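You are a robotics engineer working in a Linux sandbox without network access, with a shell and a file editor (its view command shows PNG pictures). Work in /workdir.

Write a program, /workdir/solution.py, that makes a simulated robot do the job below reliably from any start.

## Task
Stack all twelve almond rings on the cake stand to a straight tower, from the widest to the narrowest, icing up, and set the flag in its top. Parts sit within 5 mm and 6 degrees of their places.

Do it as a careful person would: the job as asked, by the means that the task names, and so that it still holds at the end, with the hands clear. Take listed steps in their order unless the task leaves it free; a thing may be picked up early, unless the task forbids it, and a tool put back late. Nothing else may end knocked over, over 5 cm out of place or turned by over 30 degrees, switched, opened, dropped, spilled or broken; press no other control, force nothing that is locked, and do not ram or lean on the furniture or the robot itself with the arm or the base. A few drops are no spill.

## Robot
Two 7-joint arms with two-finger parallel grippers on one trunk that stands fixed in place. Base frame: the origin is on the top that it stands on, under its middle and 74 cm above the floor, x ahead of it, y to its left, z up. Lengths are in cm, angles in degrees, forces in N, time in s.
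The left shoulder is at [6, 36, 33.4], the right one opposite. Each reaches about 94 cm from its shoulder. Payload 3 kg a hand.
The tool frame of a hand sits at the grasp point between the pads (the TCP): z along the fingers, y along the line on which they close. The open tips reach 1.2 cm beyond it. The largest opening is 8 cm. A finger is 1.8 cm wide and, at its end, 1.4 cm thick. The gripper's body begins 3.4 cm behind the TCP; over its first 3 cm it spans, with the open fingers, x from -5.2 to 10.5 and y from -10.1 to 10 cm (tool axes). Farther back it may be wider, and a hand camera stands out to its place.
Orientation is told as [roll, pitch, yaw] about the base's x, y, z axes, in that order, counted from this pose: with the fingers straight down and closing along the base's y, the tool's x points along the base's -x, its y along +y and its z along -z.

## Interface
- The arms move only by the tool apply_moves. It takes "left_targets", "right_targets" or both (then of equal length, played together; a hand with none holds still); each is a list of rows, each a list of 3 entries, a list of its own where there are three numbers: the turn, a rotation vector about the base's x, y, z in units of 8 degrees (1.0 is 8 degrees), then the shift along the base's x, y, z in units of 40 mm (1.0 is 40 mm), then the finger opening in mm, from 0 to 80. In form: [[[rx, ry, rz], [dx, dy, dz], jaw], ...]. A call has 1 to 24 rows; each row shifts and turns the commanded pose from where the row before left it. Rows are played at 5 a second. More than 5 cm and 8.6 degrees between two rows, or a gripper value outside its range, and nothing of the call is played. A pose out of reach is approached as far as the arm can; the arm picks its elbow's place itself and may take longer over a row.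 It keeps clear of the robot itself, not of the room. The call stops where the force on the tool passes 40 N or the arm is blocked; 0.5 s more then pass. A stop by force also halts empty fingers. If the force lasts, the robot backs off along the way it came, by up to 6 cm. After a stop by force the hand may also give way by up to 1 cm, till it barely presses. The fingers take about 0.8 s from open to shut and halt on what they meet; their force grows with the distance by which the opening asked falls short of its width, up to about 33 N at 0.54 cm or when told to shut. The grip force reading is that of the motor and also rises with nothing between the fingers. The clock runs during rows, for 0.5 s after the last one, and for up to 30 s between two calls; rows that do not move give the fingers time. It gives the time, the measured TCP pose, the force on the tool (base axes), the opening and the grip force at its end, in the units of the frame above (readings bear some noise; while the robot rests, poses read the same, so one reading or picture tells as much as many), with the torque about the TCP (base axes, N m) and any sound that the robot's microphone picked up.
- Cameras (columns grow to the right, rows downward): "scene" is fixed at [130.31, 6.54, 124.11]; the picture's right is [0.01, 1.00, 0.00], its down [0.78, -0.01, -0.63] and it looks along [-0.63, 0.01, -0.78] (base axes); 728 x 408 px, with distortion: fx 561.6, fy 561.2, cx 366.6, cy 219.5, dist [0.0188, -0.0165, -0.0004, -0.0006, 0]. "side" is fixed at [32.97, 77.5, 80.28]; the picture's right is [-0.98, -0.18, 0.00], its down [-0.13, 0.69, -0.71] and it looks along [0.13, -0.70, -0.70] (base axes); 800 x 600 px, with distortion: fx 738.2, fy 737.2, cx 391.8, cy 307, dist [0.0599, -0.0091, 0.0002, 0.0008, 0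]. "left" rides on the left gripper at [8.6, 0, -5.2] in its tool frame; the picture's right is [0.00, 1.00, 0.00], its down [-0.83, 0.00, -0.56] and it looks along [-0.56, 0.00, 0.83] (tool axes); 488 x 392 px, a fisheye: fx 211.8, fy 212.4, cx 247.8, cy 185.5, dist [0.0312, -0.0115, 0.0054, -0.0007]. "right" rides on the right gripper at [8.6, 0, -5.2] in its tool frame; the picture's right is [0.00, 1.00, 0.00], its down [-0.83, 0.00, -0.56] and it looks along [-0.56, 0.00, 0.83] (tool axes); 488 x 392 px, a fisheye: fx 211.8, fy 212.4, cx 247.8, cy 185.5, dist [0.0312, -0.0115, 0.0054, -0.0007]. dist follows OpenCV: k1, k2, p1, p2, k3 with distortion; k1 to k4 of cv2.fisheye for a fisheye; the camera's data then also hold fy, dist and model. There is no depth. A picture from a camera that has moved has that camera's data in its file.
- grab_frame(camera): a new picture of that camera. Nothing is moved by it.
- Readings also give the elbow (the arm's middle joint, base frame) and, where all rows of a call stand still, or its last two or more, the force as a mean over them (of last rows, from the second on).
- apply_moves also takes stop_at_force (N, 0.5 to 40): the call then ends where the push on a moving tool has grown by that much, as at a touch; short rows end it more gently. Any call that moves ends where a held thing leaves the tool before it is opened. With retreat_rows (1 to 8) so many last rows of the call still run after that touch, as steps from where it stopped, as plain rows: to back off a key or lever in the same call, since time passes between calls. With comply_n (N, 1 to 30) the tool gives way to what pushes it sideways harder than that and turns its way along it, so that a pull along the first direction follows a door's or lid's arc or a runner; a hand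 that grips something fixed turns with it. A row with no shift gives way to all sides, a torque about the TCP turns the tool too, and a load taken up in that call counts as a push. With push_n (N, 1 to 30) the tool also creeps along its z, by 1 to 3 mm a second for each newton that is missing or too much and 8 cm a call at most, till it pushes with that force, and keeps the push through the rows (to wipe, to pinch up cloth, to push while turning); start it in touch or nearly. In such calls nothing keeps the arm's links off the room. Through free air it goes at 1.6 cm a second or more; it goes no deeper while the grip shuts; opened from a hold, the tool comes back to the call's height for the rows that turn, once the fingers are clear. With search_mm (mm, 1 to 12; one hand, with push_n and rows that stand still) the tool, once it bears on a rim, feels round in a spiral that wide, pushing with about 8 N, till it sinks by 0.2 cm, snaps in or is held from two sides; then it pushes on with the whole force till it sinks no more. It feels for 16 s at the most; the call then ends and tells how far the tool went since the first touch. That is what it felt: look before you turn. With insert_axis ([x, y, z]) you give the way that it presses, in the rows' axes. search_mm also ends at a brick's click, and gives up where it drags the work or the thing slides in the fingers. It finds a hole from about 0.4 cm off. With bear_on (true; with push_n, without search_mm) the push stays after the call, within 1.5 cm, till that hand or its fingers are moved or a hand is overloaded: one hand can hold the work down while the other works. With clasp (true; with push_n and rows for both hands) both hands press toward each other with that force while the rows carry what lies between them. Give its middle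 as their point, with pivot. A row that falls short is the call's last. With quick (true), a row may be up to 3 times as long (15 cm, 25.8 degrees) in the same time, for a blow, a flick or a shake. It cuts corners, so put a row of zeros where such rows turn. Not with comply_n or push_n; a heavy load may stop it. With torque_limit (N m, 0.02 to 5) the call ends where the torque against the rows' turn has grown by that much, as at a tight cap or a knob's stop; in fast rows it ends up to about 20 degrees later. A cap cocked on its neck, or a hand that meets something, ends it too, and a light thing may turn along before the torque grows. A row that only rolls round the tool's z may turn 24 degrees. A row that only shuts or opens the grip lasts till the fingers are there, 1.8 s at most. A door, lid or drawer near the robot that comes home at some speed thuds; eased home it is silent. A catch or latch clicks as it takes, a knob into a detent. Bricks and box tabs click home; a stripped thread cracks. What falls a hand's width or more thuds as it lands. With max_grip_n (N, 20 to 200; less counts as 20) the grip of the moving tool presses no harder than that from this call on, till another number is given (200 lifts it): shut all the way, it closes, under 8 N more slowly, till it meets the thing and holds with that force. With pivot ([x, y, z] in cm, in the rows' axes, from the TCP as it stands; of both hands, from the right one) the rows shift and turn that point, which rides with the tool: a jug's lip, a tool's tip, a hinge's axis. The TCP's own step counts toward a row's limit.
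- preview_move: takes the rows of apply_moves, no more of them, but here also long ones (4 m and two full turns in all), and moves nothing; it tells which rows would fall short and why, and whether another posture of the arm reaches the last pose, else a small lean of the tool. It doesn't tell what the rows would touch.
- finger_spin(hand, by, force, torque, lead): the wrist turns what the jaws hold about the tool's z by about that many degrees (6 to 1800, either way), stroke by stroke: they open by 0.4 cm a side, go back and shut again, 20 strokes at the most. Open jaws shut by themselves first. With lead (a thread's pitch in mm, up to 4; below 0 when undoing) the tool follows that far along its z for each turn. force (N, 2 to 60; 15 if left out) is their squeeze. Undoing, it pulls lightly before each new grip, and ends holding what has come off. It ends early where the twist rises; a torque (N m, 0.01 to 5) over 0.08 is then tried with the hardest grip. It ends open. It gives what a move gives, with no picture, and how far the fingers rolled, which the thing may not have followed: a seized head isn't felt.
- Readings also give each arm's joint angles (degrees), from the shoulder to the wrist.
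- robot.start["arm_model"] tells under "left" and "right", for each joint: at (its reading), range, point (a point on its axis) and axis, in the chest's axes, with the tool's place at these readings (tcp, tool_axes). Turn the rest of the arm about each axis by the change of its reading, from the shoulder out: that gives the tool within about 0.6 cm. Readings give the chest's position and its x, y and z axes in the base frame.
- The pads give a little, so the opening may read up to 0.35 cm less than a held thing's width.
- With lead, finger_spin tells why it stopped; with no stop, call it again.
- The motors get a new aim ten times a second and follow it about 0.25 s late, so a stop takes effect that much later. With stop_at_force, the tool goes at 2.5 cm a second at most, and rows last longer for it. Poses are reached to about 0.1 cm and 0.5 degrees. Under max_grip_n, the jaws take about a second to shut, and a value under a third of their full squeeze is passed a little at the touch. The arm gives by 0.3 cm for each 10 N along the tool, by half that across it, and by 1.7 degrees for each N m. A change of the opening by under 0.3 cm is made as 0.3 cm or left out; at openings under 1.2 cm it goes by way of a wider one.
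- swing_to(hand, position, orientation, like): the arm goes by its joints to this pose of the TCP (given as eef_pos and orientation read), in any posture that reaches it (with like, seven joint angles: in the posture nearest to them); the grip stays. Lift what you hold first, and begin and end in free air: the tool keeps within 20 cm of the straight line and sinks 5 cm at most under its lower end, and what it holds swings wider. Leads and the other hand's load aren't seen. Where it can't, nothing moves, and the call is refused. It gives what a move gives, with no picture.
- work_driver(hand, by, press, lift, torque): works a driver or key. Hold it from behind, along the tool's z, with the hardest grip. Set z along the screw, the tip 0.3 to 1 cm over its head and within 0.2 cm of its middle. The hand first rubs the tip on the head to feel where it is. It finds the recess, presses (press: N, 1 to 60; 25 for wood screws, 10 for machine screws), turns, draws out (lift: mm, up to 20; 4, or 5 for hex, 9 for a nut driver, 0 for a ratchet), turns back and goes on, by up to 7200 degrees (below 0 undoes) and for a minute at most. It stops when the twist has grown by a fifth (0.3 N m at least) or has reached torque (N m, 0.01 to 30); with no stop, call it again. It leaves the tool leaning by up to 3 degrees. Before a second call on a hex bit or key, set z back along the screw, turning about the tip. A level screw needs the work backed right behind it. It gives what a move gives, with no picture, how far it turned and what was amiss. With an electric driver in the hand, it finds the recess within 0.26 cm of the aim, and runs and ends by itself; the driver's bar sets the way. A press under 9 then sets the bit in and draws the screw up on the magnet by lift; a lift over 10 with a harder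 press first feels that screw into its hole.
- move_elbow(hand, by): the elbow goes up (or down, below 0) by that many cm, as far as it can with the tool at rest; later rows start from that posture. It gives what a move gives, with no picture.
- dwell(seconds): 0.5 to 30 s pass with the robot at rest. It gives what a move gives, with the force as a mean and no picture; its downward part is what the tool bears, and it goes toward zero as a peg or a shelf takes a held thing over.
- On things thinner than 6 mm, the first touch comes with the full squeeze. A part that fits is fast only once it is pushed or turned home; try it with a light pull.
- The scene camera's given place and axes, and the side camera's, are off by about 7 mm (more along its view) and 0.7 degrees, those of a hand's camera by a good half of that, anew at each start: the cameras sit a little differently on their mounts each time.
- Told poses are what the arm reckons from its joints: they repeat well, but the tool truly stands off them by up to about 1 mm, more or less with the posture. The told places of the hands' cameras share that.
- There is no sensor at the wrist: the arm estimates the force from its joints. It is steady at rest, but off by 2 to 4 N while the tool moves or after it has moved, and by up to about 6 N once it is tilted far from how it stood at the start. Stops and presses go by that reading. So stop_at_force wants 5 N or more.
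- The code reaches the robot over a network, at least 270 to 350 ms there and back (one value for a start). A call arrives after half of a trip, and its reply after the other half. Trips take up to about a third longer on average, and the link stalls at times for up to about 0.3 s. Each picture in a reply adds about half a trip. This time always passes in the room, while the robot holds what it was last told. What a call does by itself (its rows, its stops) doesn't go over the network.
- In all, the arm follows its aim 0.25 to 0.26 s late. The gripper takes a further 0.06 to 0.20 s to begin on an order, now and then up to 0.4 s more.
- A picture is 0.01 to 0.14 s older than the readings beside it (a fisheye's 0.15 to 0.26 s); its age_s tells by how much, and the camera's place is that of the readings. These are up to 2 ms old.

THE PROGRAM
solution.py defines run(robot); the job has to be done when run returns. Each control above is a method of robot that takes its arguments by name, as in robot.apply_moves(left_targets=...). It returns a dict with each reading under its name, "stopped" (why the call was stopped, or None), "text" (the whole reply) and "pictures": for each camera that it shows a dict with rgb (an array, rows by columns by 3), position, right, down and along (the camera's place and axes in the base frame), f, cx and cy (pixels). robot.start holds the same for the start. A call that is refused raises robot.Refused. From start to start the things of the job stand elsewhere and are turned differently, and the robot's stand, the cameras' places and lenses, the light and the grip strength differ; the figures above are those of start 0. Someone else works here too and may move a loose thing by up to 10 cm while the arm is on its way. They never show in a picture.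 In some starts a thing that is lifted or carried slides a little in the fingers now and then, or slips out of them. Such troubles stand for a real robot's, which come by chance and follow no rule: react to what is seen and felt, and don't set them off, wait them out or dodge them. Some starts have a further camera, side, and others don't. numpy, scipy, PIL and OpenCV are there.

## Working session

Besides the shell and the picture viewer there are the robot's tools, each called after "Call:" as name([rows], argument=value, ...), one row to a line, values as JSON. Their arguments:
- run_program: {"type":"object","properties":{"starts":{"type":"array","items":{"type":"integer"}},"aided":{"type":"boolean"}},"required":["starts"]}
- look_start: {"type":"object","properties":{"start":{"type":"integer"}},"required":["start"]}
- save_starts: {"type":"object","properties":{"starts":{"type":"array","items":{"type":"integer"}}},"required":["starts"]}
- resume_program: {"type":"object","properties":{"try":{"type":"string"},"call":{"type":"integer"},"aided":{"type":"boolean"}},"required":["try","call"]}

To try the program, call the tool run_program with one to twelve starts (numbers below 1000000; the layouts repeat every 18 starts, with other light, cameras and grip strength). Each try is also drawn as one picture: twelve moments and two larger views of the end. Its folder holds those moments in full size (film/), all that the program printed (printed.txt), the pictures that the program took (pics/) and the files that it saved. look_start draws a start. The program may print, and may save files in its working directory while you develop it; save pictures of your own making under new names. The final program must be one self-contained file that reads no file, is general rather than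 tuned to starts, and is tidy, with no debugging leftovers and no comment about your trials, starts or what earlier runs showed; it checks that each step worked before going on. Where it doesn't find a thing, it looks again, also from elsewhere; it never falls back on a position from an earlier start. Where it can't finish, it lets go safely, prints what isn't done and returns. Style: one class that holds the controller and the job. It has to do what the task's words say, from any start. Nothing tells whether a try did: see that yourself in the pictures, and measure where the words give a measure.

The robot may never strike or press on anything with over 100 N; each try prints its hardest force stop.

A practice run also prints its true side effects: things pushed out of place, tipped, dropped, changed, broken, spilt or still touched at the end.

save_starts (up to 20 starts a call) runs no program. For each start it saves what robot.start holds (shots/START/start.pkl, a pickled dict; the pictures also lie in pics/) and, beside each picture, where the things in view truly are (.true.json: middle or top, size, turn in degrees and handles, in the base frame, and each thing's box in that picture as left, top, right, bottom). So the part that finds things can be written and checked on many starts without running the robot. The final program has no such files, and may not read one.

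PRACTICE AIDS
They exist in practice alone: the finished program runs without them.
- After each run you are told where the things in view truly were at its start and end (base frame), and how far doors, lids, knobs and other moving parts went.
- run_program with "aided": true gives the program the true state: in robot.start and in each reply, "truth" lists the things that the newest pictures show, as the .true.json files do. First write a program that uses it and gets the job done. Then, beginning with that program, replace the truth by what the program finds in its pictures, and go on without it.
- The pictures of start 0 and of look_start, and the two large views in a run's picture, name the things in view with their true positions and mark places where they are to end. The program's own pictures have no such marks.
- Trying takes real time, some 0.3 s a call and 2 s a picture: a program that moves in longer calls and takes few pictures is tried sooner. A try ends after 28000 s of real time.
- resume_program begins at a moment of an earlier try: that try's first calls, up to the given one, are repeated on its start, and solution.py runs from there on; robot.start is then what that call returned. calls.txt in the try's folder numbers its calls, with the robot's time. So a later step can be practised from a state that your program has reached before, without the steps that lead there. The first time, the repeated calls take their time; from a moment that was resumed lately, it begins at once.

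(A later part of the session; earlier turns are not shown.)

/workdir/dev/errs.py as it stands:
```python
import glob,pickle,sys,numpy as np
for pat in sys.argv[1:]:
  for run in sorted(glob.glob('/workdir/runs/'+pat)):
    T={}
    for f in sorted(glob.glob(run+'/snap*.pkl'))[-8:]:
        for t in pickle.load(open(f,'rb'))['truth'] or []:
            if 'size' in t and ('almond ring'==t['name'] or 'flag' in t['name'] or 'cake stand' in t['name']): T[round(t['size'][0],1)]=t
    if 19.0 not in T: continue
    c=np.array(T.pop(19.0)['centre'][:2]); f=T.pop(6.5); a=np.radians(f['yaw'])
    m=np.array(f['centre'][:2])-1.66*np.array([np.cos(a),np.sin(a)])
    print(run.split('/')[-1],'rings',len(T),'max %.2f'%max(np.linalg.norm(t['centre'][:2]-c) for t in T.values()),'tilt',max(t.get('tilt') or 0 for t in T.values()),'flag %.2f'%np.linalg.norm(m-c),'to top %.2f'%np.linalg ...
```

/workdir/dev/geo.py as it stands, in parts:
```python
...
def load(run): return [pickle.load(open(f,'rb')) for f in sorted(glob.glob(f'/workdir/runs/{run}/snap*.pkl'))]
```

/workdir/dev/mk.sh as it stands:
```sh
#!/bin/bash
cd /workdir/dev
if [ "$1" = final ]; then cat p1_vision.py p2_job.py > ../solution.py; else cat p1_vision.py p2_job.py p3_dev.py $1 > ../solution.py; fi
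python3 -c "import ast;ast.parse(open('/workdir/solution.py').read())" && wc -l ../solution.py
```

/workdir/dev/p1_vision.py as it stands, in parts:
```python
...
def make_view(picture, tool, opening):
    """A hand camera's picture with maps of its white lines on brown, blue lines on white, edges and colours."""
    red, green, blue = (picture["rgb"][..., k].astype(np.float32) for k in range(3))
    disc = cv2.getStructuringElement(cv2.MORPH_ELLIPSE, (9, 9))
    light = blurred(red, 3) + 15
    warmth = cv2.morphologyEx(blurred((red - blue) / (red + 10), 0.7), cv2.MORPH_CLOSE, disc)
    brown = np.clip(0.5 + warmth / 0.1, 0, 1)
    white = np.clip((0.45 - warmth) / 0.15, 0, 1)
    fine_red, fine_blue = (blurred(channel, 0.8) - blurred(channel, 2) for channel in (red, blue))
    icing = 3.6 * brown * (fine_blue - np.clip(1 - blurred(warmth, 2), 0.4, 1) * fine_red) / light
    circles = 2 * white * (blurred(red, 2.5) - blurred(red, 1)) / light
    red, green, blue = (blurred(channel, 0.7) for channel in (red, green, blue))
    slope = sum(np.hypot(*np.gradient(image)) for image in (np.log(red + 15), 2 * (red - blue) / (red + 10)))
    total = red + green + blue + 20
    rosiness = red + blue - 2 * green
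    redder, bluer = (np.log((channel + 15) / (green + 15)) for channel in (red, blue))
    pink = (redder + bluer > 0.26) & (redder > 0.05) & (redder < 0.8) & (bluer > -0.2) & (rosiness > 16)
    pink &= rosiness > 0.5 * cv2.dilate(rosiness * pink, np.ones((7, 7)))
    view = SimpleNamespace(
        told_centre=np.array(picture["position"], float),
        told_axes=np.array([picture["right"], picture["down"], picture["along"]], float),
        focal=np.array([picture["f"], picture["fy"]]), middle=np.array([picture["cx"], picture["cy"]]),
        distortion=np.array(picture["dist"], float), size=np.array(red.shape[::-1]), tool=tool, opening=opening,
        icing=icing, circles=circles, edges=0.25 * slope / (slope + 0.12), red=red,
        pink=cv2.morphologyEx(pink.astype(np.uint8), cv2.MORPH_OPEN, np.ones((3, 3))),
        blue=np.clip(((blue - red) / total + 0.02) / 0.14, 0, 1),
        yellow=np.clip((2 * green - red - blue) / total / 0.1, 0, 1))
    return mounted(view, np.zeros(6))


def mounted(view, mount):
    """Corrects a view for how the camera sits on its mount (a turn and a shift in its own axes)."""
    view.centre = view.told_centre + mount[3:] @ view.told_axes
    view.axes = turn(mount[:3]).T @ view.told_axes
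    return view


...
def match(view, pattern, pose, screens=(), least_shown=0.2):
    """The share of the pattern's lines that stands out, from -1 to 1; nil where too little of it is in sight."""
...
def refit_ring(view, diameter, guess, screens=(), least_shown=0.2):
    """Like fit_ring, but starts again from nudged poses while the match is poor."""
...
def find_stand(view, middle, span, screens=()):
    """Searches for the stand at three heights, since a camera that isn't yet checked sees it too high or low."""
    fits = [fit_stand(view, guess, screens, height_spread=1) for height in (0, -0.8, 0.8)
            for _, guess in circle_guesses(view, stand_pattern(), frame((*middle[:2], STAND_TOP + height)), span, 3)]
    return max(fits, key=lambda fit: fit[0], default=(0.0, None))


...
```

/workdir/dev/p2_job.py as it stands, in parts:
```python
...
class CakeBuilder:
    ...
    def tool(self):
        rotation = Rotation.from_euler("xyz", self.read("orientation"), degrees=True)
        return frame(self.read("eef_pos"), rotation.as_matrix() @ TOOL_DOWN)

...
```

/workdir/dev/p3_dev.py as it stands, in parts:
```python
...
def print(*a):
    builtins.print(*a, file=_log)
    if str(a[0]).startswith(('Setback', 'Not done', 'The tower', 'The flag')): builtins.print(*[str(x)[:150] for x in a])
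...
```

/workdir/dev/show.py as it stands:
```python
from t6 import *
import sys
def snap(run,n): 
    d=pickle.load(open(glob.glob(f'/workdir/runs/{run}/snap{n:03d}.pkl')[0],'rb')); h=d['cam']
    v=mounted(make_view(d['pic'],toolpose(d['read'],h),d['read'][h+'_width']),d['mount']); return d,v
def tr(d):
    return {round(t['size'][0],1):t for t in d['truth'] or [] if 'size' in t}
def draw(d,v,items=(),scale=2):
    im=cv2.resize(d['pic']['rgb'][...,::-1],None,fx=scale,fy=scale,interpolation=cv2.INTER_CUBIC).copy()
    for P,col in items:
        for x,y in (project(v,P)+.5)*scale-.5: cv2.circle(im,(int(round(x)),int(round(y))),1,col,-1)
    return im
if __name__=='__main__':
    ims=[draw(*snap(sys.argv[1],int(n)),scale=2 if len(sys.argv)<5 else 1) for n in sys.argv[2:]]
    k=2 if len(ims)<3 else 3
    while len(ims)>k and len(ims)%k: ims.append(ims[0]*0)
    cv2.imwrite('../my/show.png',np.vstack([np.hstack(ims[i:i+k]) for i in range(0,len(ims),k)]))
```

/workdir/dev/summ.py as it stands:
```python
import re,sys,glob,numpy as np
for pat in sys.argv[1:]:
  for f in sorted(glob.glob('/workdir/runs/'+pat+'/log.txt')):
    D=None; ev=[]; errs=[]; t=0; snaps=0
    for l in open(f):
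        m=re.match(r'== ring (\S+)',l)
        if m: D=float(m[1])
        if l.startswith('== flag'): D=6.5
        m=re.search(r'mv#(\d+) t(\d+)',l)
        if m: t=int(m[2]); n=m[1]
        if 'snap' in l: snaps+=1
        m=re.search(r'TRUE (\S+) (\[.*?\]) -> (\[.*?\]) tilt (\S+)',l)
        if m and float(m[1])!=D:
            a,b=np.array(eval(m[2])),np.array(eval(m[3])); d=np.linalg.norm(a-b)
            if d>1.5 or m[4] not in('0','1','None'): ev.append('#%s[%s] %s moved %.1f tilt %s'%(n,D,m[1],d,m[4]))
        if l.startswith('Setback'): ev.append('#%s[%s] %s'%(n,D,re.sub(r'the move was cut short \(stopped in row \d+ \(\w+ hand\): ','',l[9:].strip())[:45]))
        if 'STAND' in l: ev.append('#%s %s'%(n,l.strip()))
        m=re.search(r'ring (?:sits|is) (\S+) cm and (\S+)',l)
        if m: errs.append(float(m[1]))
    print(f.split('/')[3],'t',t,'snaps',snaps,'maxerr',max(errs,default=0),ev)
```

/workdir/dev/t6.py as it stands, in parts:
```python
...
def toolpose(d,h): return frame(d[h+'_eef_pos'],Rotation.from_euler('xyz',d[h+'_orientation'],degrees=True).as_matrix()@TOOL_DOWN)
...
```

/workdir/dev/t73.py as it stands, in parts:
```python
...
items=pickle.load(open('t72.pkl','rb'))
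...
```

```bash
cd /workdir/dev; sed -i 's/(redder < 0.8)/(redder < 0.7)/' p1_vision.py; python3 - <<'E'
import re,glob,numpy as np
S={}
for f in glob.glob('../runs/08[1257]*/log.txt'):
    for l in open(f):
        m=re.match(r'\s+(\w+) (refit_ring|follow_ring|find_stand) (\S+)',l)
        if m: S.setdefault(m[1],[]).append(float(m[3]))
for k,x in S.items(): print(k,len(x),np.percentile(x,[0,0.5,1,2,5,25,50]).round(2))
E
cat > t83.py <<'E'
from t73 import *
import re,sys
gains=[(1,1,1),(0.85,1,1.18),(1.15,1,0.82),(1.35,1.35,1.35),(0.5,0.5,0.5)]
res={}
for log in sorted(glob.glob('../runs/087*/log.txt'))[int(sys.argv[1])::2]:
    run=log.split('/')[2]
    for x in [x for x in open(log) if ' snap ' in x and ('see_held_ring' in x or 'calibrate' in x)][::2]:
        n=int(x.split()[1]); d,v0=pickle.load(open(f'../runs/{run}/snap{n:03d}.pkl','rb')),None
        h=d['cam']; tool=toolpose(d['read'],h)
        for g in gains:
            p=dict(d['pic']); p['rgb']=np.clip(p['rgb']*np.array(g),0,255)
            v=mounted(make_view(p,tool,d['read'][h+'_width']),np.zeros(6) if d['mount'] is None else d['mount'])
            if d['load']:
                s,pose=refit_ring(v,d['load']['name'],tool@d['load']['pose']); k='ring'
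            else: s,pose=find_stand(v,d['stand'][:3,3],3); k='stand'
            if g==gains[0]: ref=pose
            res.setdefault((k,g),[]).append((s,-np.linalg.norm(pose[:3,3]-ref[:3,3])))
for k,x in res.items(): print(k,len(x),np.percentile(x,[0,2,10,50],axis=0).T.round(2).tolist())
E
export OMP_NUM_THREADS=1; timeout 550 python3 t83.py 0 > o0.txt 2>&1 & timeout 550 python3 t83.py 1 > o1.txt 2>&1; wait; cat o0.txt o1.txt
```

```text
note_all 50 [0.16 0.17 0.19 0.22 0.24 0.79 1.  ]
calibrate 252 [0.89 0.91 0.92 0.92 0.94 0.97 0.99]
approach_ring 557 [0.04 0.13 0.31 0.86 0.9  0.94 0.96]
see_held_ring 1049 [0.67 0.84 0.85 0.86 0.87 0.92 0.95]
place_ring 508 [0.9  0.91 0.91 0.92 0.94 0.96 0.97]
follow_top_ring 500 [0.82 0.86 0.87 0.88 0.9  0.94 0.95]
('stand', (1, 1, 1)) 18 [[0.98, 0.99, 0.99, 1.0], [0.0, 0.0, -0.0, -0.0]]
('stand', (0.85, 1, 1.18)) 18 [[0.98, 0.99, 0.99, 1.0], [-0.0, -0.0, -0.0, -0.0]]
('stand', (1.15, 1, 0.82)) 18 [[0.57, 0.61, 0.69, 1.0], [-0.03, -0.02, -0.01, -0.0]]
('stand', (1.35, 1.35, 1.35)) 18 [[0.98, 0.99, 0.99, 1.0], [-0.0, -0.0, -0.0, -0.0]]
('stand', (0.5, 0.5, 0.5)) 18 [[0.98, 0.99, 0.99, 1.0], [-0.0, -0.0, -0.0, -0.0]]
('ring', (1, 1, 1)) 74 [[0.85, 0.86, 0.88, 0.94], [0.0, 0.0, 0.0, -0.0]]
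('ring', (0.85, 1, 1.18)) 74 [[0.62, 0.76, 0.85, 0.93], [-0.07, -0.04, -0.03, -0.01]]
('ring', (1.15, 1, 0.82)) 74 [[0.85, 0.85, 0.87, 0.93], [-0.03, -0.02, -0.01, -0.0]]
('ring', (1.35, 1.35, 1.35)) 74 [[0.8, 0.84, 0.87, 0.94], [-0.06, -0.02, -0.01, -0.0]]
('ring', (0.5, 0.5, 0.5)) 74 [[0.85, 0.85, 0.88, 0.94], [-0.03, -0.02, -0.01, -0.0]]
('stand', (1, 1, 1)) 18 [[0.95, 0.95, 0.97, 1.0], [0.0, 0.0, -0.0, -0.0]]
('stand', (0.85, 1, 1.18)) 18 [[0.95, 0.95, 0.97, 1.0], [-0.0, -0.0, -0.0, -0.0]]
('stand', (1.15, 1, 0.82)) 18 [[0.87, 0.88, 0.93, 1.0], [-0.01, -0.01, -0.01, -0.0]]
('stand', (1.35, 1.35, 1.35)) 18 [[0.95, 0.96, 0.97, 1.0], [-0.01, -0.01, -0.0, -0.0]]
('stand', (0.5, 0.5, 0.5)) 18 [[0.95, 0.95, 0.97, 1.0], [-0.0, -0.0, -0.0, -0.0]]
('ring', (1, 1, 1)) 73 [[0.84, 0.85, 0.88, 0.95], [0.0, 0.0, 0.0, 0.0]]
('ring', (0.85, 1, 1.18)) 73 [[0.63, 0.75, 0.85, 0.94], [-0.04, -0.03, -0.02, -0.01]]
('ring', (1.15, 1, 0.82)) 73 [[0.8, 0.86, 0.88, 0.95], [-0.04, -0.03, -0.01, -0.0]]
('ring', (1.35, 1.35, 1.35)) 73 [[0.81, 0.85, 0.88, 0.95], [-0.02, -0.01, -0.01, -0.0]]
('ring', (0.5, 0.5, 0.5)) 73 [[0.84, 0.85, 0.89, 0.96], [-0.02, -0.01, -0.01, -0.0]]
```

```bash
cd /workdir/dev; sed -i "s/ring (?:sits|is) (\\\\S+) cm and (\\\\S+)/ring is (\\\\S+) cm/" summ.py; grep -n "ring is" summ.py; ./mk.sh
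```

```text
18:        m=re.search(r'ring is (\S+) cm',l)
1660 ../solution.py
```

Call:
run_program(starts=[210,211,212,213,214,215,216,217,218,219,220,221], aided=true)

```text
start 210: the program ran to its end; ended at 486 s after 311 calls; force stops 0; side effects: none; picture: runs/088_start210/film.png
truly, at the start (base frame, cm): china cake stand middle [36.0, -12.7, 1.7], turned 129.0 degrees; almond ring middle [60.3, -39.9, 1.1], turned 130.0 degrees; almond ring middle [9.6, 11.9, 1.1], turned 175.0 degrees; almond ring middle [61.6, -20.0, 1.1], turned -156.0 degrees; almond ring middle [29.2, 13.5, 1.1], turned -111.0 degrees; almond ring middle [18.7, 23.9, 1.1], turned -74.0 degrees; almond ring middle [49.0, -29.0, 1.1], turned -45.0 degrees; almond ring middle [18.8, 0.8, 1.1], turned 0.0 degrees; almond ring middle [72.1, -29.9, 1.1], turned 127.0 degrees; almond ring middle [60.3, -39.9, 1.1], turned 66.0 degrees; almond ring middle [9.6, 11.9, 1.1], turned 111.0 degrees; almond ring middle [61.6, -20.0, 1.1], turned 140.0 degrees; almond ring middle [29.2, 13.5, 1.1], turned -175.0 degrees; marzipan top with flag middle [27.4, 4.5, 4.2], turned 148.0 degrees; almond ring sheet middle [60.9, -30.4, 0.4], turned 130.0 degrees
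truly, at the end (base frame, cm): china cake stand middle [36.0, -12.7, 1.7], turned 129.0 degrees; almond ring middle [36.1, -12.7, 4.1], turned 100.0 degrees; almond ring middle [36.1, -12.7, 5.4], turned 129.0 degrees; almond ring middle [36.0, -12.7, 6.7], turned 140.0 degrees; almond ring middle [36.0, -12.8, 8.0], turned -139.0 degrees; almond ring middle [36.1, -12.8, 9.3], turned 160.0 degrees; almond ring middle [36.1, -12.8, 10.5], turned -21.0 degrees; almond ring middle [36.1, -12.8, 11.8], turned -11.0 degrees; almond ring middle [36.1, -12.7, 13.1], turned 168.0 degrees; almond ring middle [36.1, -12.7, 14.4], turned 105.0 degrees; almond ring middle [36.0, -12.5, 15.7], turned 55.0 degrees; almond ring middle [36.0, -12.7, 17.0], turned 154.0 degrees; almond ring middle [36.0, -12.7, 18.3], turned 110.0 degrees; marzipan top with flag middle [35.2, -11.2, 21.8], turned 120.0 degrees; almond ring sheet middle [60.9, -30.4, 0.4], turned 130.0 degrees
The flag is 17.76 cm (z -17.53) and 1.4 degrees off its place.
The flag is 0.05 cm (z 0.02) and 0.4 degrees off its place.
The tower stands and the flag is set.

start 211: the program ran to its end; ended at 514 s after 317 calls; force stops 0; side effects: none; picture: runs/088_start211/film.png
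truly, at the start (base frame, cm): china cake stand middle [36.2, 11.7, 1.7], turned 46.0 degrees; almond ring middle [7.5, -15.7, 1.1], turned 50.0 degrees; almond ring middle [58.5, 38.2, 1.1], turned 84.0 degrees; almond ring middle [27.3, -13.5, 1.1], turned 124.0 degrees; almond ring middle [59.9, 18.5, 1.1], turned 158.0 degrees; almond ring middle [70.4, 29.0, 1.1], turned -165.0 degrees; almond ring middle [16.2, -2.7, 1.1], turned -125.0 degrees; almond ring middle [46.1, 28.1, 1.1], turned -52.0 degrees; almond ring middle [18.0, -27.1, 1.1], turned -51.0 degrees; almond ring middle [7.5, -15.7, 1.1], turned -14.0 degrees; almond ring middle [58.5, 38.2, 1.1], turned 20.0 degrees; almond ring middle [27.3, -13.5, 1.1], turned 60.0 degrees; almond ring middle [59.9, 18.5, 1.1], turned 94.0 degrees; marzipan top with flag middle [51.0, 20.5, 4.2], turned 57.0 degrees; almond ring tray middle [58.6, 28.3, 0.7], turned 47.0 degrees
truly, at the end (base frame, cm): china cake stand middle [36.2, 11.7, 1.7], turned 46.0 degrees; almond ring middle [36.2, 11.6, 4.1], turned -147.0 degrees; almond ring middle [36.2, 11.7, 5.4], turned 38.0 degrees; almond ring middle [36.2, 11.7, 6.7], turned 154.0 degrees; almond ring middle [36.1, 11.6, 8.0], turned 142.0 degrees; almond ring middle [36.1, 11.7, 9.3], turned 169.0 degrees; almond ring middle [36.1, 11.8, 10.5], turned -72.0 degrees; almond ring middle [36.1, 11.7, 11.8], turned -82.0 degrees; almond ring middle [36.0, 11.7, 13.1], turned -83.0 degrees; almond ring middle [36.2, 11.6, 14.4], turned 22.0 degrees; almond ring middle [36.1, 11.7, 15.7], turned -20.0 degrees; almond ring middle [36.2, 11.7, 17.0], turned 96.0 degrees; almond ring middle [36.1, 11.7, 18.3], turned 140.0 degrees; marzipan top with flag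 middle [37.2, 12.9, 21.8], turned 45.0 degrees; almond ring tray middle [58.6, 28.3, 0.7], turned 47.0 degrees
The flag is 15.71 cm (z -17.72) and 0.0 degrees off its place.
The flag is 0.19 cm (z -0.33) and 1.2 degrees off its place.
The tower stands and the flag is set.

start 212: the program ran to its end; ended at 500 s after 323 calls; force stops 0; side effects: none; picture: runs/088_start212/film.png
truly, at the start (base frame, cm): china cake stand middle [37.1, 6.7, 1.7], turned 45.0 degrees; almond ring middle [8.7, -14.2, 1.1], turned 39.0 degrees; almond ring middle [58.8, 34.2, 1.1], turned 92.0 degrees; almond ring middle [28.6, -15.8, 1.1], turned 113.0 degrees; almond ring middle [63.0, 15.0, 1.1], turned 166.0 degrees; almond ring middle [72.0, 26.8, 1.1], turned -157.0 degrees; almond ring middle [19.8, -3.1, 1.1], turned -136.0 degrees; almond ring middle [49.1, 23.7, 1.1], turned -83.0 degrees; almond ring middle [16.9, -27.4, 1.1], turned -62.0 degrees; almond ring middle [8.7, -14.2, 1.1], turned -25.0 degrees; almond ring middle [58.8, 34.2, 1.1], turned 28.0 degrees; almond ring middle [28.6, -15.8, 1.1], turned 49.0 degrees; almond ring middle [63.0, 15.0, 1.1], turned 102.0 degrees; marzipan top with flag middle [53.9, 15.7, 4.2], turned 65.0 degrees; almond ring tray middle [60.3, 24.4, 0.7], turned 55.0 degrees
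truly, at the end (base frame, cm): china cake stand middle [37.1, 6.7, 1.7], turned 45.0 degrees; almond ring middle [37.0, 6.7, 4.1], turned 80.0 degrees; almond ring middle [37.1, 6.7, 5.4], turned 66.0 degrees; almond ring middle [37.2, 6.7, 6.7], turned 136.0 degrees; almond ring middle [37.1, 6.7, 8.0], turned 140.0 degrees; almond ring middle [37.2, 6.7, 9.3], turned 165.0 degrees; almond ring middle [37.1, 6.7, 10.5], turned -96.0 degrees; almond ring middle [37.1, 6.7, 11.8], turned -117.0 degrees; almond ring middle [37.1, 6.8, 13.1], turned -106.0 degrees; almond ring middle [37.2, 6.7, 14.4], turned 2.0 degrees; almond ring middle [37.2, 6.6, 15.7], turned -15.0 degrees; almond ring middle [37.2, 6.7, 17.0], turned 71.0 degrees; almond ring middle [37.1, 6.6, 18.3], turned 85.0 degrees; marzipan top with flag middle [38.3, 7.9, 21.8], turned 45.0 degrees; almond ring sheet middle [18.2, -15.0, 0.4], turned 39.0 degrees
Setback: the arm didn't reach its aim.
The flag is 17.68 cm (z -17.72) and 0.6 degrees off its place.
The flag is 0.10 cm (z -0.04) and 1.3 degrees off its place.
The tower stands and the flag is set.

start 213: the program ran to its end; ended at 540 s after 357 calls; force stops 0; side effects: none; picture: runs/088_start213/film.png
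truly, at the start (base frame, cm): china cake stand middle [38.2, 7.4, 1.7], turned 43.0 degrees; almond ring middle [10.7, -17.4, 1.1], turned 51.0 degrees; almond ring middle [58.8, 36.9, 1.1], turned 82.0 degrees; almond ring middle [30.5, -15.0, 1.1], turned 125.0 degrees; almond ring middle [59.7, 17.2, 1.1], turned 156.0 degrees; almond ring middle [70.5, 27.3, 1.1], turned -167.0 degrees; almond ring middle [19.3, -4.3, 1.1], turned -124.0 degrees; almond ring middle [47.4, 28.1, 1.1], turned -93.0 degrees; almond ring middle [21.3, -28.7, 1.1], turned -50.0 degrees; almond ring middle [10.7, -17.4, 1.1], turned -13.0 degrees; almond ring middle [58.8, 36.9, 1.1], turned 18.0 degrees; almond ring middle [30.5, -15.0, 1.1], turned 61.0 degrees; almond ring middle [59.7, 17.2, 1.1], turned 92.0 degrees; marzipan top with flag middle [50.8, 19.4, 4.2], turned 55.0 degrees; almond ring tray middle [58.6, 27.0, 0.7], turned 45.0 degrees; almond ring sheet middle [20.1, -16.3, 0.4], turned 51.0 degrees
truly, at the end (base frame, cm): china cake stand middle [38.2, 7.4, 1.7], turned 43.0 degrees; almond ring middle [38.3, 7.4, 4.1], turned 108.0 degrees; almond ring middle [38.2, 7.4, 5.4], turned 8.0 degrees; almond ring middle [38.2, 7.4, 6.7], turned 141.0 degrees; almond ring middle [38.2, 7.3, 8.0], turned 133.0 degrees; almond ring middle [38.2, 7.5, 9.3], turned 156.0 degrees; almond ring middle [38.2, 7.4, 10.5], turned -97.0 degrees; almond ring middle [38.2, 7.4, 11.8], turned -120.0 degrees; almond ring middle [38.2, 7.3, 13.1], turned -18.0 degrees; almond ring middle [38.2, 7.3, 14.4], turned 31.0 degrees; almond ring middle [38.2, 7.3, 15.7], turned -20.0 degrees; almond ring middle [38.2, 7.4, 17.0], turned 82.0 degrees; almond ring middle [38.1, 7.4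, 18.3], turned 70.0 degrees; marzipan top with flag middle [39.4, 8.5, 21.8], turned 44.0 degrees; almond ring sheet middle [20.1, -16.3, 0.4], turned 51.0 degrees; almond ring tray middle [58.6, 27.0, 0.7], turned 45.0 degrees
The flag is 15.72 cm (z -17.45) and 0.6 degrees off its place.
The flag is 0.10 cm (z 0.10) and 0.7 degrees off its place.
The tower stands and the flag is set.

start 214: the program ran to its end; ended at 488 s after 305 calls; force stops 0; side effects: none; picture: runs/088_start214/film.png
truly, at the start (base frame, cm): china cake stand middle [39.6, 8.4, 1.7], turned 44.0 degrees; almond ring middle [8.9, -16.5, 1.1], turned 52.0 degrees; almond ring middle [61.9, 34.9, 1.1], turned 88.0 degrees; almond ring middle [28.7, -13.5, 1.1], turned 126.0 degrees; almond ring middle [64.7, 15.4, 1.1], turned 162.0 degrees; almond ring middle [74.5, 26.5, 1.1], turned -161.0 degrees; almond ring middle [17.2, -3.2, 1.1], turned -123.0 degrees; almond ring middle [51.4, 25.1, 1.1], turned -87.0 degrees; almond ring middle [19.9, -27.5, 1.1], turned -49.0 degrees; almond ring middle [8.9, -16.5, 1.1], turned -12.0 degrees; almond ring middle [61.9, 34.9, 1.1], turned 24.0 degrees; almond ring middle [28.7, -13.5, 1.1], turned 62.0 degrees; almond ring middle [64.7, 15.4, 1.1], turned 98.0 degrees; marzipan top with flag middle [55.6, 16.7, 4.2], turned 61.0 degrees; almond ring tray middle [62.7, 25.0, 0.7], turned 51.0 degrees
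truly, at the end (base frame, cm): china cake stand middle [39.6, 8.4, 1.7], turned 44.0 degrees; almond ring middle [39.6, 8.4, 4.1], turned 76.0 degrees; almond ring middle [39.5, 8.4, 5.4], turned 52.0 degrees; almond ring middle [39.6, 8.4, 6.7], turned 151.0 degrees; almond ring middle [39.6, 8.4, 8.0], turned 133.0 degrees; almond ring middle [39.7, 8.4, 9.3], turned 167.0 degrees; almond ring middle [39.6, 8.4, 10.5], turned -91.0 degrees; almond ring middle [39.6, 8.3, 11.8], turned -120.0 degrees; almond ring middle [39.6, 8.3, 13.1], turned -14.0 degrees; almond ring middle [39.6, 8.3, 14.4], turned 35.0 degrees; almond ring middle [39.6, 8.3, 15.7], turned -15.0 degrees; almond ring middle [39.6, 8.4, 17.0], turned 92.0 degrees; almond ring middle [39.6, 8.3, 18.3], turned 75.0 degrees; marzipan top with flag middle [40.8, 9.5, 21.8], turned 44.0 degrees; almond ring sheet middle [18.3, -15.1, 0.4], turned 52.0 degrees; almond ring tray middle [62.7, 25.0, 0.7], turned 51.0 degrees
truly, parts that move: pink cake box left front ear turns from 90 (shut) to 0 (open) degrees: -0 at the start, -0 to -0 on the way, -0 at the end; pink cake box right front ear turns from 90 (shut) to 0 (open) degrees: -0 at the start, -0 to -0 on the way, -0 at the end
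The flag is 16.62 cm (z -17.69) and 0.4 degrees off its place.
The flag is 0.08 cm (z -0.04) and 0.6 degrees off its place.
The tower stands and the flag is set.

start 215: the program ran to its end; ended at 558 s after 391 calls; force stops 0; side effects: none; picture: runs/088_start215/film.png
truly, at the start (base frame, cm): china cake stand middle [37.1, 6.7, 1.7], turned 45.0 degrees; almond ring middle [10.2, -16.3, 1.1], turned 45.0 degrees; almond ring middle [60.5, 35.7, 1.1], turned 74.0 degrees; almond ring middle [30.1, -16.0, 1.1], turned 119.0 degrees; almond ring middle [58.5, 16.1, 1.1], turned 148.0 degrees; almond ring middle [70.6, 24.6, 1.1], turned -175.0 degrees; almond ring middle [20.2, -4.2, 1.1], turned -130.0 degrees; almond ring middle [47.9, 28.7, 1.1], turned -101.0 degrees; almond ring middle [20.7, -28.6, 1.1], turned 62.0 degrees; almond ring middle [10.2, -16.3, 1.1], turned -19.0 degrees; almond ring middle [60.5, 35.7, 1.1], turned 10.0 degrees; almond ring middle [30.1, -16.0, 1.1], turned 55.0 degrees; almond ring middle [58.5, 16.1, 1.1], turned 84.0 degrees; marzipan top with flag middle [50.0, 19.6, 4.2], turned 47.0 degrees; almond ring tray middle [58.8, 25.9, 0.7], turned 37.0 degrees
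truly, at the end (base frame, cm): china cake stand middle [37.1, 6.7, 1.7], turned 45.0 degrees; almond ring middle [37.1, 6.7, 4.1], turned 91.0 degrees; almond ring middle [37.1, 6.7, 5.4], turned 25.0 degrees; almond ring middle [37.2, 6.7, 6.7], turned 131.0 degrees; almond ring middle [37.1, 6.7, 8.0], turned 134.0 degrees; almond ring middle [37.2, 6.7, 9.3], turned 144.0 degrees; almond ring middle [37.2, 6.7, 10.5], turned -92.0 degrees; almond ring middle [37.1, 6.6, 11.8], turned -130.0 degrees; almond ring middle [37.1, 6.8, 13.1], turned 55.0 degrees; almond ring middle [37.1, 6.6, 14.4], turned 22.0 degrees; almond ring middle [37.1, 6.6, 15.7], turned -30.0 degrees; almond ring middle [37.1, 6.7, 17.0], turned 67.0 degrees; almond ring middle [37.2, 6.7, 18.3], turned 55.0 degrees; marzipan top with flag middle [38.6, 7.5, 21.8], turned 28.0 degrees; almond ring sheet middle [19.7, -16.2, 0.4], turned 45.0 degrees; almond ring tray middle [58.8, 25.9, 0.7], turned 37.0 degrees
The flag is 16.52 cm (z -17.50) and 0.6 degrees off its place.
The flag is 0.05 cm (z 0.02) and 0.6 degrees off its place.
The tower stands and the flag is set.

start 216: the program ran to its end; ended at 598 s after 371 calls; force stops 0; side effects: none; picture: runs/088_start216/film.png
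truly, at the start (base frame, cm): china cake stand middle [38.6, 6.0, 1.7], turned 133.0 degrees; almond ring middle [12.3, -18.0, 1.1], turned 49.0 degrees; almond ring middle [58.7, 38.1, 1.1], turned 86.0 degrees; almond ring middle [32.2, -16.2, 1.1], turned 123.0 degrees; almond ring middle [60.7, 18.5, 1.1], turned 160.0 degrees; almond ring middle [70.9, 29.3, 1.1], turned -163.0 degrees; almond ring middle [21.4, -5.2, 1.1], turned -126.0 degrees; almond ring middle [47.9, 28.7, 1.1], turned -89.0 degrees; almond ring middle [22.6, -29.6, 1.1], turned -52.0 degrees; almond ring middle [12.3, -18.0, 1.1], turned -15.0 degrees; almond ring middle [58.7, 38.1, 1.1], turned 22.0 degrees; almond ring middle [32.2, -16.2, 1.1], turned 59.0 degrees; almond ring middle [60.7, 18.5, 1.1], turned 96.0 degrees; marzipan top with flag middle [51.7, 20.2, 4.2], turned 59.0 degrees; almond ring tray middle [59.1, 28.2, 0.7], turned 49.0 degrees
truly, at the end (base frame, cm): china cake stand middle [38.6, 6.0, 1.7], turned 133.0 degrees; almond ring middle [38.5, 5.9, 4.1], turned 59.0 degrees; almond ring middle [38.6, 5.9, 5.4], turned 37.0 degrees; almond ring middle [38.5, 6.0, 6.7], turned 150.0 degrees; almond ring middle [38.6, 5.9, 8.0], turned 139.0 degrees; almond ring middle [38.6, 6.0, 9.3], turned 161.0 degrees; almond ring middle [38.6, 6.0, 10.5], turned -105.0 degrees; almond ring middle [38.6, 5.9, 11.8], turned -117.0 degrees; almond ring middle [38.6, 5.9, 13.1], turned -18.0 degrees; almond ring middle [38.6, 5.9, 14.4], turned 32.0 degrees; almond ring middle [38.5, 6.0, 15.7], turned -20.0 degrees; almond ring middle [38.6, 6.0, 17.0], turned 77.0 degrees; almond ring middle [38.6, 6.0, 18.3], turned 70.0 degrees; marzipan top with flag middle [39.8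, 7.1, 21.8], turned 43.0 degrees; almond ring sheet middle [21.7, -17.2, 0.4], turned 49.0 degrees
The flag is 17.69 cm (z -17.60) and 0.5 degrees off its place.
The flag is 0.09 cm (z -0.00) and 0.6 degrees off its place.
The tower stands and the flag is set.

start 217: the program ran to its end; ended at 514 s after 333 calls; force stops 0; side effects: none; picture: runs/088_start217/film.png
truly, at the start (base frame, cm): china cake stand middle [37.1, 6.7, 1.7], turned 45.0 degrees; almond ring middle [9.5, -14.3, 1.1], turned 46.0 degrees; almond ring middle [59.5, 33.7, 1.1], turned 79.0 degrees; almond ring middle [29.4, -13.6, 1.1], turned 120.0 degrees; almond ring middle [59.2, 14.1, 1.1], turned 153.0 degrees; almond ring middle [70.6, 23.5, 1.1], turned -170.0 degrees; almond ring middle [19.2, -2.0, 1.1], turned -129.0 degrees; almond ring middle [47.6, 25.8, 1.1], turned -96.0 degrees; almond ring middle [19.1, -26.5, 1.1], turned -55.0 degrees; almond ring middle [9.5, -14.3, 1.1], turned -18.0 degrees; almond ring middle [59.5, 33.7, 1.1], turned 15.0 degrees; almond ring middle [29.4, -13.6, 1.1], turned 56.0 degrees; almond ring middle [59.2, 14.1, 1.1], turned 89.0 degrees; marzipan top with flag middle [50.4, 16.8, 4.2], turned 52.0 degrees; almond ring tray middle [58.7, 23.9, 0.7], turned 42.0 degrees
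truly, at the end (base frame, cm): china cake stand middle [37.1, 6.7, 1.7], turned 45.0 degrees; almond ring middle [37.1, 6.7, 4.1], turned 55.0 degrees; almond ring middle [37.1, 6.7, 5.4], turned 36.0 degrees; almond ring middle [37.1, 6.7, 6.7], turned 147.0 degrees; almond ring middle [37.1, 6.7, 8.0], turned 133.0 degrees; almond ring middle [37.1, 6.7, 9.3], turned 155.0 degrees; almond ring middle [37.0, 6.8, 10.5], turned -86.0 degrees; almond ring middle [37.1, 6.6, 11.8], turned -119.0 degrees; almond ring middle [37.1, 6.6, 13.1], turned -36.0 degrees; almond ring middle [37.2, 6.7, 14.4], turned 22.0 degrees; almond ring middle [37.1, 6.7, 15.7], turned -30.0 degrees; almond ring middle [37.1, 6.7, 17.0], turned 73.0 degrees; almond ring middle [37.2, 6.7, 18.3], turned 70.0 degrees; marzipan top with flag middle [38.3, 7.8, 21.8], turned 42.0 degrees; almond ring sheet middle [19.0, -14.1, 0.4], turned 46.0 degrees; almond ring tray middle [58.7, 23.9, 0.7], turned 42.0 degrees
The flag is 15.09 cm (z -17.55) and 0.6 degrees off its place.
The flag is 0.10 cm (z -0.05) and 1.3 degrees off its place.
The tower stands and the flag is set.

start 218: the program ran to its end; ended at 621 s after 419 calls; force stops 0; side effects: none; picture: runs/088_start218/film.png
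truly, at the start (base frame, cm): china cake stand middle [37.8, 6.5, 1.7], turned 43.0 degrees; almond ring middle [10.4, -18.1, 1.1], turned 52.0 degrees; almond ring middle [61.8, 35.0, 1.1], turned 79.0 degrees; almond ring middle [30.2, -15.4, 1.1], turned 126.0 degrees; almond ring middle [61.4, 15.4, 1.1], turned 153.0 degrees; almond ring middle [72.9, 24.8, 1.1], turned -170.0 degrees; almond ring middle [18.9, -4.9, 1.1], turned -123.0 degrees; almond ring middle [49.9, 27.0, 1.1], turned -96.0 degrees; almond ring middle [21.3, -29.2, 1.1], turned -49.0 degrees; almond ring middle [10.4, -18.1, 1.1], turned -12.0 degrees; almond ring middle [61.8, 35.0, 1.1], turned 15.0 degrees; almond ring middle [30.2, -15.4, 1.1], turned 62.0 degrees; almond ring middle [61.4, 15.4, 1.1], turned 89.0 degrees; marzipan top with flag middle [52.7, 18.1, 4.2], turned 52.0 degrees; almond ring tray middle [61.0, 25.2, 0.7], turned 42.0 degrees; almond ring sheet middle [19.8, -16.9, 0.4], turned 52.0 degrees
truly, at the end (base frame, cm): china cake stand middle [37.8, 6.5, 1.7], turned 43.0 degrees; almond ring middle [37.8, 6.5, 4.1], turned 116.0 degrees; almond ring middle [37.8, 6.5, 5.4], turned 36.0 degrees; almond ring middle [37.8, 6.4, 6.7], turned 72.0 degrees; almond ring middle [37.8, 6.5, 8.0], turned 133.0 degrees; almond ring middle [37.8, 6.5, 9.3], turned 154.0 degrees; almond ring middle [37.8, 6.5, 10.5], turned -98.0 degrees; almond ring middle [37.8, 6.5, 11.8], turned -131.0 degrees; almond ring middle [37.8, 6.4, 13.1], turned -76.0 degrees; almond ring middle [37.9, 6.4, 14.4], turned 36.0 degrees; almond ring middle [37.8, 6.5, 15.7], turned -24.0 degrees; almond ring middle [37.8, 6.5, 17.0], turned 90.0 degrees; almond ring middle [37.8, 6.4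, 18.3], turned 64.0 degrees; marzipan top with flag middle [39.3, 7.2, 21.8], turned 29.0 degrees; almond ring sheet middle [19.8, -16.9, 0.4], turned 52.0 degrees
Setback: the move was cut short (stopped in row 4 (left hand): the force on the tool changed by as much as was asked; the commanded pose now lies on t
Setback: the move was cut short (stopped in row 6 (left hand): the held thing left the tool; the commanded pose is now the measured one).
Setback: the move was cut short (stopped in row 3 (left hand): the held thing left the tool; the commanded pose is now the measured one).
Setback: the move was cut short (stopped in row 9 (left hand): the held thing left the tool; the commanded pose is now the measured one).
The flag is 17.27 cm (z -17.58) and 0.6 degrees off its place.
The flag is 0.05 cm (z -0.03) and 0.6 degrees off its place.
The tower stands and the flag is set.

start 219: the program ran to its end; ended at 550 s after 345 calls; force stops 0; side effects: none; picture: runs/088_start219/film.png
truly, at the start (base frame, cm): china cake stand middle [37.1, 6.7, 1.7], turned 45.0 degrees; almond ring middle [9.3, -14.8, 1.1], turned 48.0 degrees; almond ring middle [60.9, 35.9, 1.1], turned 75.0 degrees; almond ring middle [29.2, -13.4, 1.1], turned 122.0 degrees; almond ring middle [59.1, 16.3, 1.1], turned 149.0 degrees; almond ring middle [71.1, 24.9, 1.1], turned -174.0 degrees; almond ring middle [18.6, -2.2, 1.1], turned -127.0 degrees; almond ring middle [48.4, 28.8, 1.1], turned -100.0 degrees; almond ring middle [19.4, -24.9, 1.1], turned 165.0 degrees; almond ring middle [9.3, -14.8, 1.1], turned -16.0 degrees; almond ring middle [60.9, 35.9, 1.1], turned 11.0 degrees; almond ring middle [29.2, -13.4, 1.1], turned 58.0 degrees; almond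 ring middle [59.1, 16.3, 1.1], turned 85.0 degrees; marzipan top with flag middle [50.5, 19.7, 4.2], turned 48.0 degrees; almond ring tray middle [59.3, 26.1, 0.7], turned 38.0 degrees
truly, at the end (base frame, cm): china cake stand middle [38.1, 8.5, 1.7], turned 44.0 degrees; almond ring middle [38.1, 8.4, 4.1], turned 46.0 degrees; almond ring middle [38.1, 8.4, 5.4], turned 37.0 degrees; almond ring middle [38.0, 8.5, 6.7], turned 150.0 degrees; almond ring middle [38.1, 8.4, 8.0], turned 134.0 degrees; almond ring middle [38.1, 8.5, 9.3], turned 145.0 degrees; almond ring middle [38.0, 8.5, 10.5], turned -80.0 degrees; almond ring middle [38.1, 8.5, 11.8], turned -128.0 degrees; almond ring middle [38.1, 8.4, 13.1], turned 147.0 degrees; almond ring middle [38.1, 8.4, 14.4], turned 33.0 degrees; almond ring middle [38.1, 8.4, 15.7], turned -40.0 degrees; almond ring middle [38.1, 8.4, 17.0], turned 86.0 degrees; almond ring middle [38.1, 8.4, 18.3], turned 75.0 degrees; marzipan top with flag middle [39.6, 9.2, 21.8], turned 28.0 degrees; almond ring sheet middle [18.8, -14.2, 0.4], turned 48.0 degrees; almond ring tray middle [59.3, 26.1, 0.7], turned 38.0 degrees
Setback: the move was cut short (stopped in row 3 (left hand): the held thing left the tool; the commanded pose is now the measured one).
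The flag is 15.11 cm (z -17.63) and 1.1 degrees off its place.
The flag is 0.02 cm (z 0.02) and 1.0 degrees off its place.
The tower stands and the flag is set.

start 220: the program ran to its end; ended at 625 s after 386 calls; force stops 0; side effects: none; picture: runs/088_start220/film.png
truly, at the start (base frame, cm): china cake stand middle [37.9, 6.4, 1.7], turned 51.0 degrees; almond ring middle [8.6, -15.4, 1.1], turned 48.0 degrees; almond ring middle [60.0, 36.8, 1.1], turned 81.0 degrees; almond ring middle [28.5, -13.9, 1.1], turned 122.0 degrees; almond ring middle [60.4, 17.1, 1.1], turned 155.0 degrees; almond ring middle [71.5, 27.0, 1.1], turned -168.0 degrees; almond ring middle [17.8, -2.7, 1.1], turned -127.0 degrees; almond ring middle [48.4, 28.3, 1.1], turned -94.0 degrees; almond ring middle [18.8, -29.2, 1.1], turned 118.0 degrees; almond ring middle [8.6, -15.4, 1.1], turned -16.0 degrees; almond ring middle [60.0, 36.8, 1.1], turned 17.0 degrees; almond ring middle [28.5, -13.9, 1.1], turned 58.0 degrees; almond ring middle [60.4, 17.1, 1.1], turned 91.0 degrees; marzipan top with flag middle [51.6, 19.5, 4.2], turned 54.0 degrees; almond ring tray middle [59.6, 26.9, 0.7], turned 44.0 degrees
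truly, at the end (base frame, cm): china cake stand middle [37.9, 6.4, 1.7], turned 51.0 degrees; almond ring middle [38.0, 6.3, 4.1], turned 92.0 degrees; almond ring middle [37.9, 6.4, 5.4], turned 37.0 degrees; almond ring middle [38.0, 6.4, 6.7], turned 139.0 degrees; almond ring middle [37.8, 6.4, 8.0], turned 128.0 degrees; almond ring middle [37.9, 6.3, 9.3], turned 148.0 degrees; almond ring middle [37.9, 6.4, 10.5], turned -90.0 degrees; almond ring middle [37.8, 6.4, 11.8], turned -128.0 degrees; almond ring middle [37.9, 6.3, 13.1], turned 159.0 degrees; almond ring middle [37.9, 6.4, 14.4], turned 23.0 degrees; almond ring middle [37.9, 6.3, 15.7], turned -29.0 degrees; almond ring middle [37.8, 6.3, 17.0], turned 77.0 degrees; almond ring middle [37.9, 6.4, 18.3], turned 70.0 degrees; marzipan top with flag middle [39.1, 7.5, 21.8], turned 44.0 degrees; almond ring sheet middle [18.0, -14.8, 0.4], turned 48.0 degrees
The flag is 17.28 cm (z -17.49) and 1.2 degrees off its place.
The flag is 0.12 cm (z 0.03) and 1.2 degrees off its place.
The tower stands and the flag is set.

start 221: the program ran to its end; ended at 530 s after 345 calls; force stops 0; side effects: none; picture: runs/088_start221/film.png
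truly, at the start (base frame, cm): china cake stand middle [36.3, 5.8, 1.7], turned 46.0 degrees; almond ring middle [10.1, -17.7, 1.1], turned 46.0 degrees; almond ring middle [57.9, 37.3, 1.1], turned 87.0 degrees; almond ring middle [30.0, -16.9, 1.1], turned 120.0 degrees; almond ring middle [60.4, 17.8, 1.1], turned 161.0 degrees; almond ring middle [70.3, 28.9, 1.1], turned -162.0 degrees; almond ring middle [19.7, -5.4, 1.1], turned -129.0 degrees; almond ring middle [47.3, 27.7, 1.1], turned -88.0 degrees; almond ring middle [19.8, -29.9, 1.1], turned -55.0 degrees; almond ring middle [10.1, -17.7, 1.1], turned -18.0 degrees; almond ring middle [57.9, 37.3, 1.1], turned 23.0 degrees; almond ring middle [30.0, -16.9, 1.1], turned 56.0 degrees; almond ring middle [60.4, 17.8, 1.1], turned 97.0 degrees; marzipan top with flag middle [51.4, 19.3, 4.2], turned 60.0 degrees; almond ring tray middle [58.5, 27.5, 0.7], turned 50.0 degrees
truly, at the end (base frame, cm): china cake stand middle [36.3, 5.8, 1.7], turned 46.0 degrees; almond ring middle [36.3, 5.8, 4.1], turned 70.0 degrees; almond ring middle [36.3, 5.8, 5.4], turned 36.0 degrees; almond ring middle [36.3, 5.8, 6.7], turned 144.0 degrees; almond ring middle [36.3, 5.8, 8.0], turned 132.0 degrees; almond ring middle [36.2, 5.8, 9.3], turned 155.0 degrees; almond ring middle [36.3, 5.8, 10.5], turned -102.0 degrees; almond ring middle [36.3, 5.8, 11.8], turned -117.0 degrees; almond ring middle [36.3, 5.7, 13.1], turned -29.0 degrees; almond ring middle [36.3, 5.7, 14.4], turned 23.0 degrees; almond ring middle [36.3, 5.8, 15.7], turned -20.0 degrees; almond ring middle [36.3, 5.7, 17.0], turned 72.0 degrees; almond ring middle [36.3, 5.8, 18.3], turned 70.0 degrees; marzipan top with flag middle [37.5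, 6.9, 21.8], turned 43.0 degrees; almond ring tray middle [58.5, 27.5, 0.7], turned 50.0 degrees; almond ring sheet middle [19.5, -17.4, 0.4], turned 46.0 degrees
truly, parts that move: pink cake box left inner wall turns from 90 (shut) to 0 (open) degrees: 0 at the start, 0 to 0 on the way, 0 at the end; pink cake box left front ear turns from 90 (shut) to 0 (open) degrees: -0 at the start, -0 to -0 on the way, -0 at the end; pink cake box right inner wall turns from 90 (shut) to 0 (open) degrees: 0 at the start, 0 to 0 on the way, 0 at the end
The flag is 18.62 cm (z -17.53) and 0.8 degrees off its place.
The flag is 0.13 cm (z -0.26) and 1.3 degrees off its place.
The tower stands and the flag is set.
```

```bash
cd /workdir/dev; python3 summ.py '088*'; python3 errs.py '088*' | awk '{print $1,$5,$7,$9,$12,$16}' | tr '\n' ';'; echo; grep -n -B6 -A8 "Setback" ../runs/088_start212/log.txt | cut -c1-230; grep -n -B4 -A3 "STAND" ../runs/088_start219/log.txt | cut -c1-200;  grep -n "TRUE 19" -B5 -A3 ../runs/088_start219/log.txt | cut -c1-200
```

```text
088_start210 t 485 snaps 81 maxerr 0.14 []
088_start211 t 513 snaps 83 maxerr 0.14 []
088_start212 t 499 snaps 83 maxerr 0.17 ["#189[8.4] the arm didn't reach its aim."]
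088_start213 t 540 snaps 90 maxerr 0.12 []
088_start214 t 488 snaps 80 maxerr 0.14 []
088_start215 t 557 snaps 92 maxerr 0.15 []
088_start216 t 598 snaps 91 maxerr 0.11 []
088_start217 t 514 snaps 81 maxerr 0.13 []
088_start218 t 620 snaps 100 maxerr 0.13 ['#90[12.4] the force on the tool changed by as much as w', '#113[12.4] the held thing left the tool; the commanded p', '#180[10.8] the held thing left the tool; the commanded p', '#259[8.4] the held thing left the tool; the commanded p']
088_start219 t 549 snaps 87 maxerr 1.57 ['#47[14.0] 19.0 moved 2.1 tilt 0', '#51 STAND moved [0.95 1.74 0.  ]', '#53[14.0] the held thing left the tool; the commanded p']
088_start220 t 624 snaps 98 maxerr 0.15 []
088_start221 t 530 snaps 91 maxerr 0.11 []
088_start210 0.20 0 0.07 0.07 0;088_start211 0.20 0 0.18 0.08 0;088_start212 0.14 0 0.04 0.13 1;088_start213 0.10 0 0.05 0.12 0;088_start214 0.10 0 0.05 0.05 1;088_start215 0.10 0 0.04 0.07 0;088_start216 0.14 0 0.04 0.04 0;088_start217 0.14 0 0.04 0.13 0;088_start218 0.14 0 0.12 0.05 0;088_start219 0.10 0 0.09 0.04 0;088_start220 0.14 0 0.05 0.05 0;088_start221 0.10 0 0.04 0.04 0;
254-      mv#185 t289 18 [17.04, -23.36, 10.84] [0.1, -14.1, -150.5] w 2.43 0.2 F [-0.4, 0.4, -0.6] q [63, 28, 15, 118, 13, 31, -86] pv 2
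255-      snap 47 ['pick_ring', 'approach_ring']
256-      seen 8.4(16.7,-27.4) 7.6(8.3,-14.6) 6.8(59.0,34.5) 6.0(28.9,-15.9) 5.2(62.6,14.7) | stand [37.   6.7] | flag (array([53.1, 14.8,  2. ]), 66, 0.61)
257-      pv left hand would fall short: row 5 (row 5: the arm would meet the robot's body; short by 2.1 cm and 0.0 degrees; no clear posture reaches the last pose from here; it does with the tool turned by [-15.0, 2.0, 3.0] degre
258-   !! 293.1 None | heard None | clock: 293.1
259-      mv#189 t293 6 [15.05, -24.52, 9.44] [0.0, -14.0, -150.5] w 2.43 0.1 F [0.7, 0.2, 1.0] q [56, 32, 24, 117, 2, 29, -76] pv 2
260:Setback: the arm didn't reach its aim.
261-      mv#190 t295 3 [15.06, -24.53, 9.42] [0.0, -14.0, -150.5] w 2.94 0.1 F [0.5, 0.3, 0.9] q [56, 32, 24, 117, 2, 29, -76] pv 0
262-      mv#191 t297 5 [15.08, -24.48, 15.41] [0.0, -14.0, -150.5] w 2.94 0.0 F [0.7, -0.1, -0.1] q [51, 26, 29, 117, 2, 36, -75] pv 0
263-      mv#193 t301 16 [37.27, 0.38, 21.68] [-0.1, 20.2, -88.5] w 2.94 0.1 F [-0.9, -1.0, -1.1] q [44, 5, 8, 128, -14, 64, -28] pv 1
264-      snap 48 ['check_tower', 'look_down_at']
265-    check_tower find_ring 0.56 (array([37.27,  6.66, 10.9 ]), np.float64(5.1))
266-    check_tower find_ring 0.96 (array([37.02,  6.74, 11.68]), np.float64(0.2))
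267-    check_tower find_ring 0.5 (array([36.72,  6.35, 12.72]), np.float64(24.4))
268-The ring is 0.02 cm (z -0.17) and 0.2 degrees off its place.
59-      mv#51 t89 17 [35.55, 12.6, 6.31] [0.0, -0.2, -165.0] w 1.57 8.2 F [-1.1, 0.9, -1.1] q [26, 10, 10, 159, -8, 11, -121] pv 2
60-      snap 15 ['carry_to', 'see_held_ring']
61-    see_held_ring follow_ring 0.92 (array([37.3 ,  6.58,  4.5 ]), np.float64(4.1))
62-    follow_stand find_stand 0.67 (array([38.08,  8.29,  3.35]), np.float64(0.0))
63:   STAND moved [0.95 1.74 0.  ]
64-      TRUE 14.0 [37.3, 6.7, 4.5] -> [37.6, 7.0, 4.1] tilt 0 yaw 109.0
65-   !! 92.0 stopped in row 3 (left hand): the held thing left the tool; the commanded pose is now the measured one | heard None | clock: 92.0
66-      mv#53 t92 4 [36.4, 14.41, 7.19] [3.2, -2.5, -165.0] w 1.27 0.0 F [-0.8, 0.5, 0.7] q [17, 8, 18, 161, 8, 11, -138] pv 0
52-      mv#46 t81 4 [13.08, -10.09, 1.78] [0.0, 0.0, 142.6] w 1.62 9.1 F [-0.5, 1.4, 0.0] q [59, 28, 17, 140, -30, 16, -114] pv 0
53-      TRUE 14.0 [9.3, -14.9, 1.1] -> [9.2, -14.9, 4.0] tilt 0 yaw 48.0
54-      mv#47 t83 4 [13.05, -10.09, 4.78] [-0.2, 0.0, 142.6] w 1.62 8.4 F [-1.2, 0.9, -1.9] q [55, 23, 22, 141, -27, 19, -117] pv 0
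55-      snap 14 ['carry_to', 'see_held_ring']
56-    see_held_ring follow_ring 0.9 (array([  9.22, -15.08,   4.02]), np.float64(0.3))
57:      TRUE 19.0 [37.1, 6.7, 1.7] -> [38.1, 8.5, 1.7] tilt 0 yaw 44.0
58-      TRUE 14.0 [9.2, -14.9, 4.0] -> [37.3, 6.7, 4.5] tilt 4 yaw 102.0
59-      mv#51 t89 17 [35.55, 12.6, 6.31] [0.0, -0.2, -165.0] w 1.57 8.2 F [-1.1, 0.9, -1.1] q [26, 10, 10, 159, -8, 11, -121] pv 2
60-      snap 15 ['carry_to', 'see_held_ring']
```

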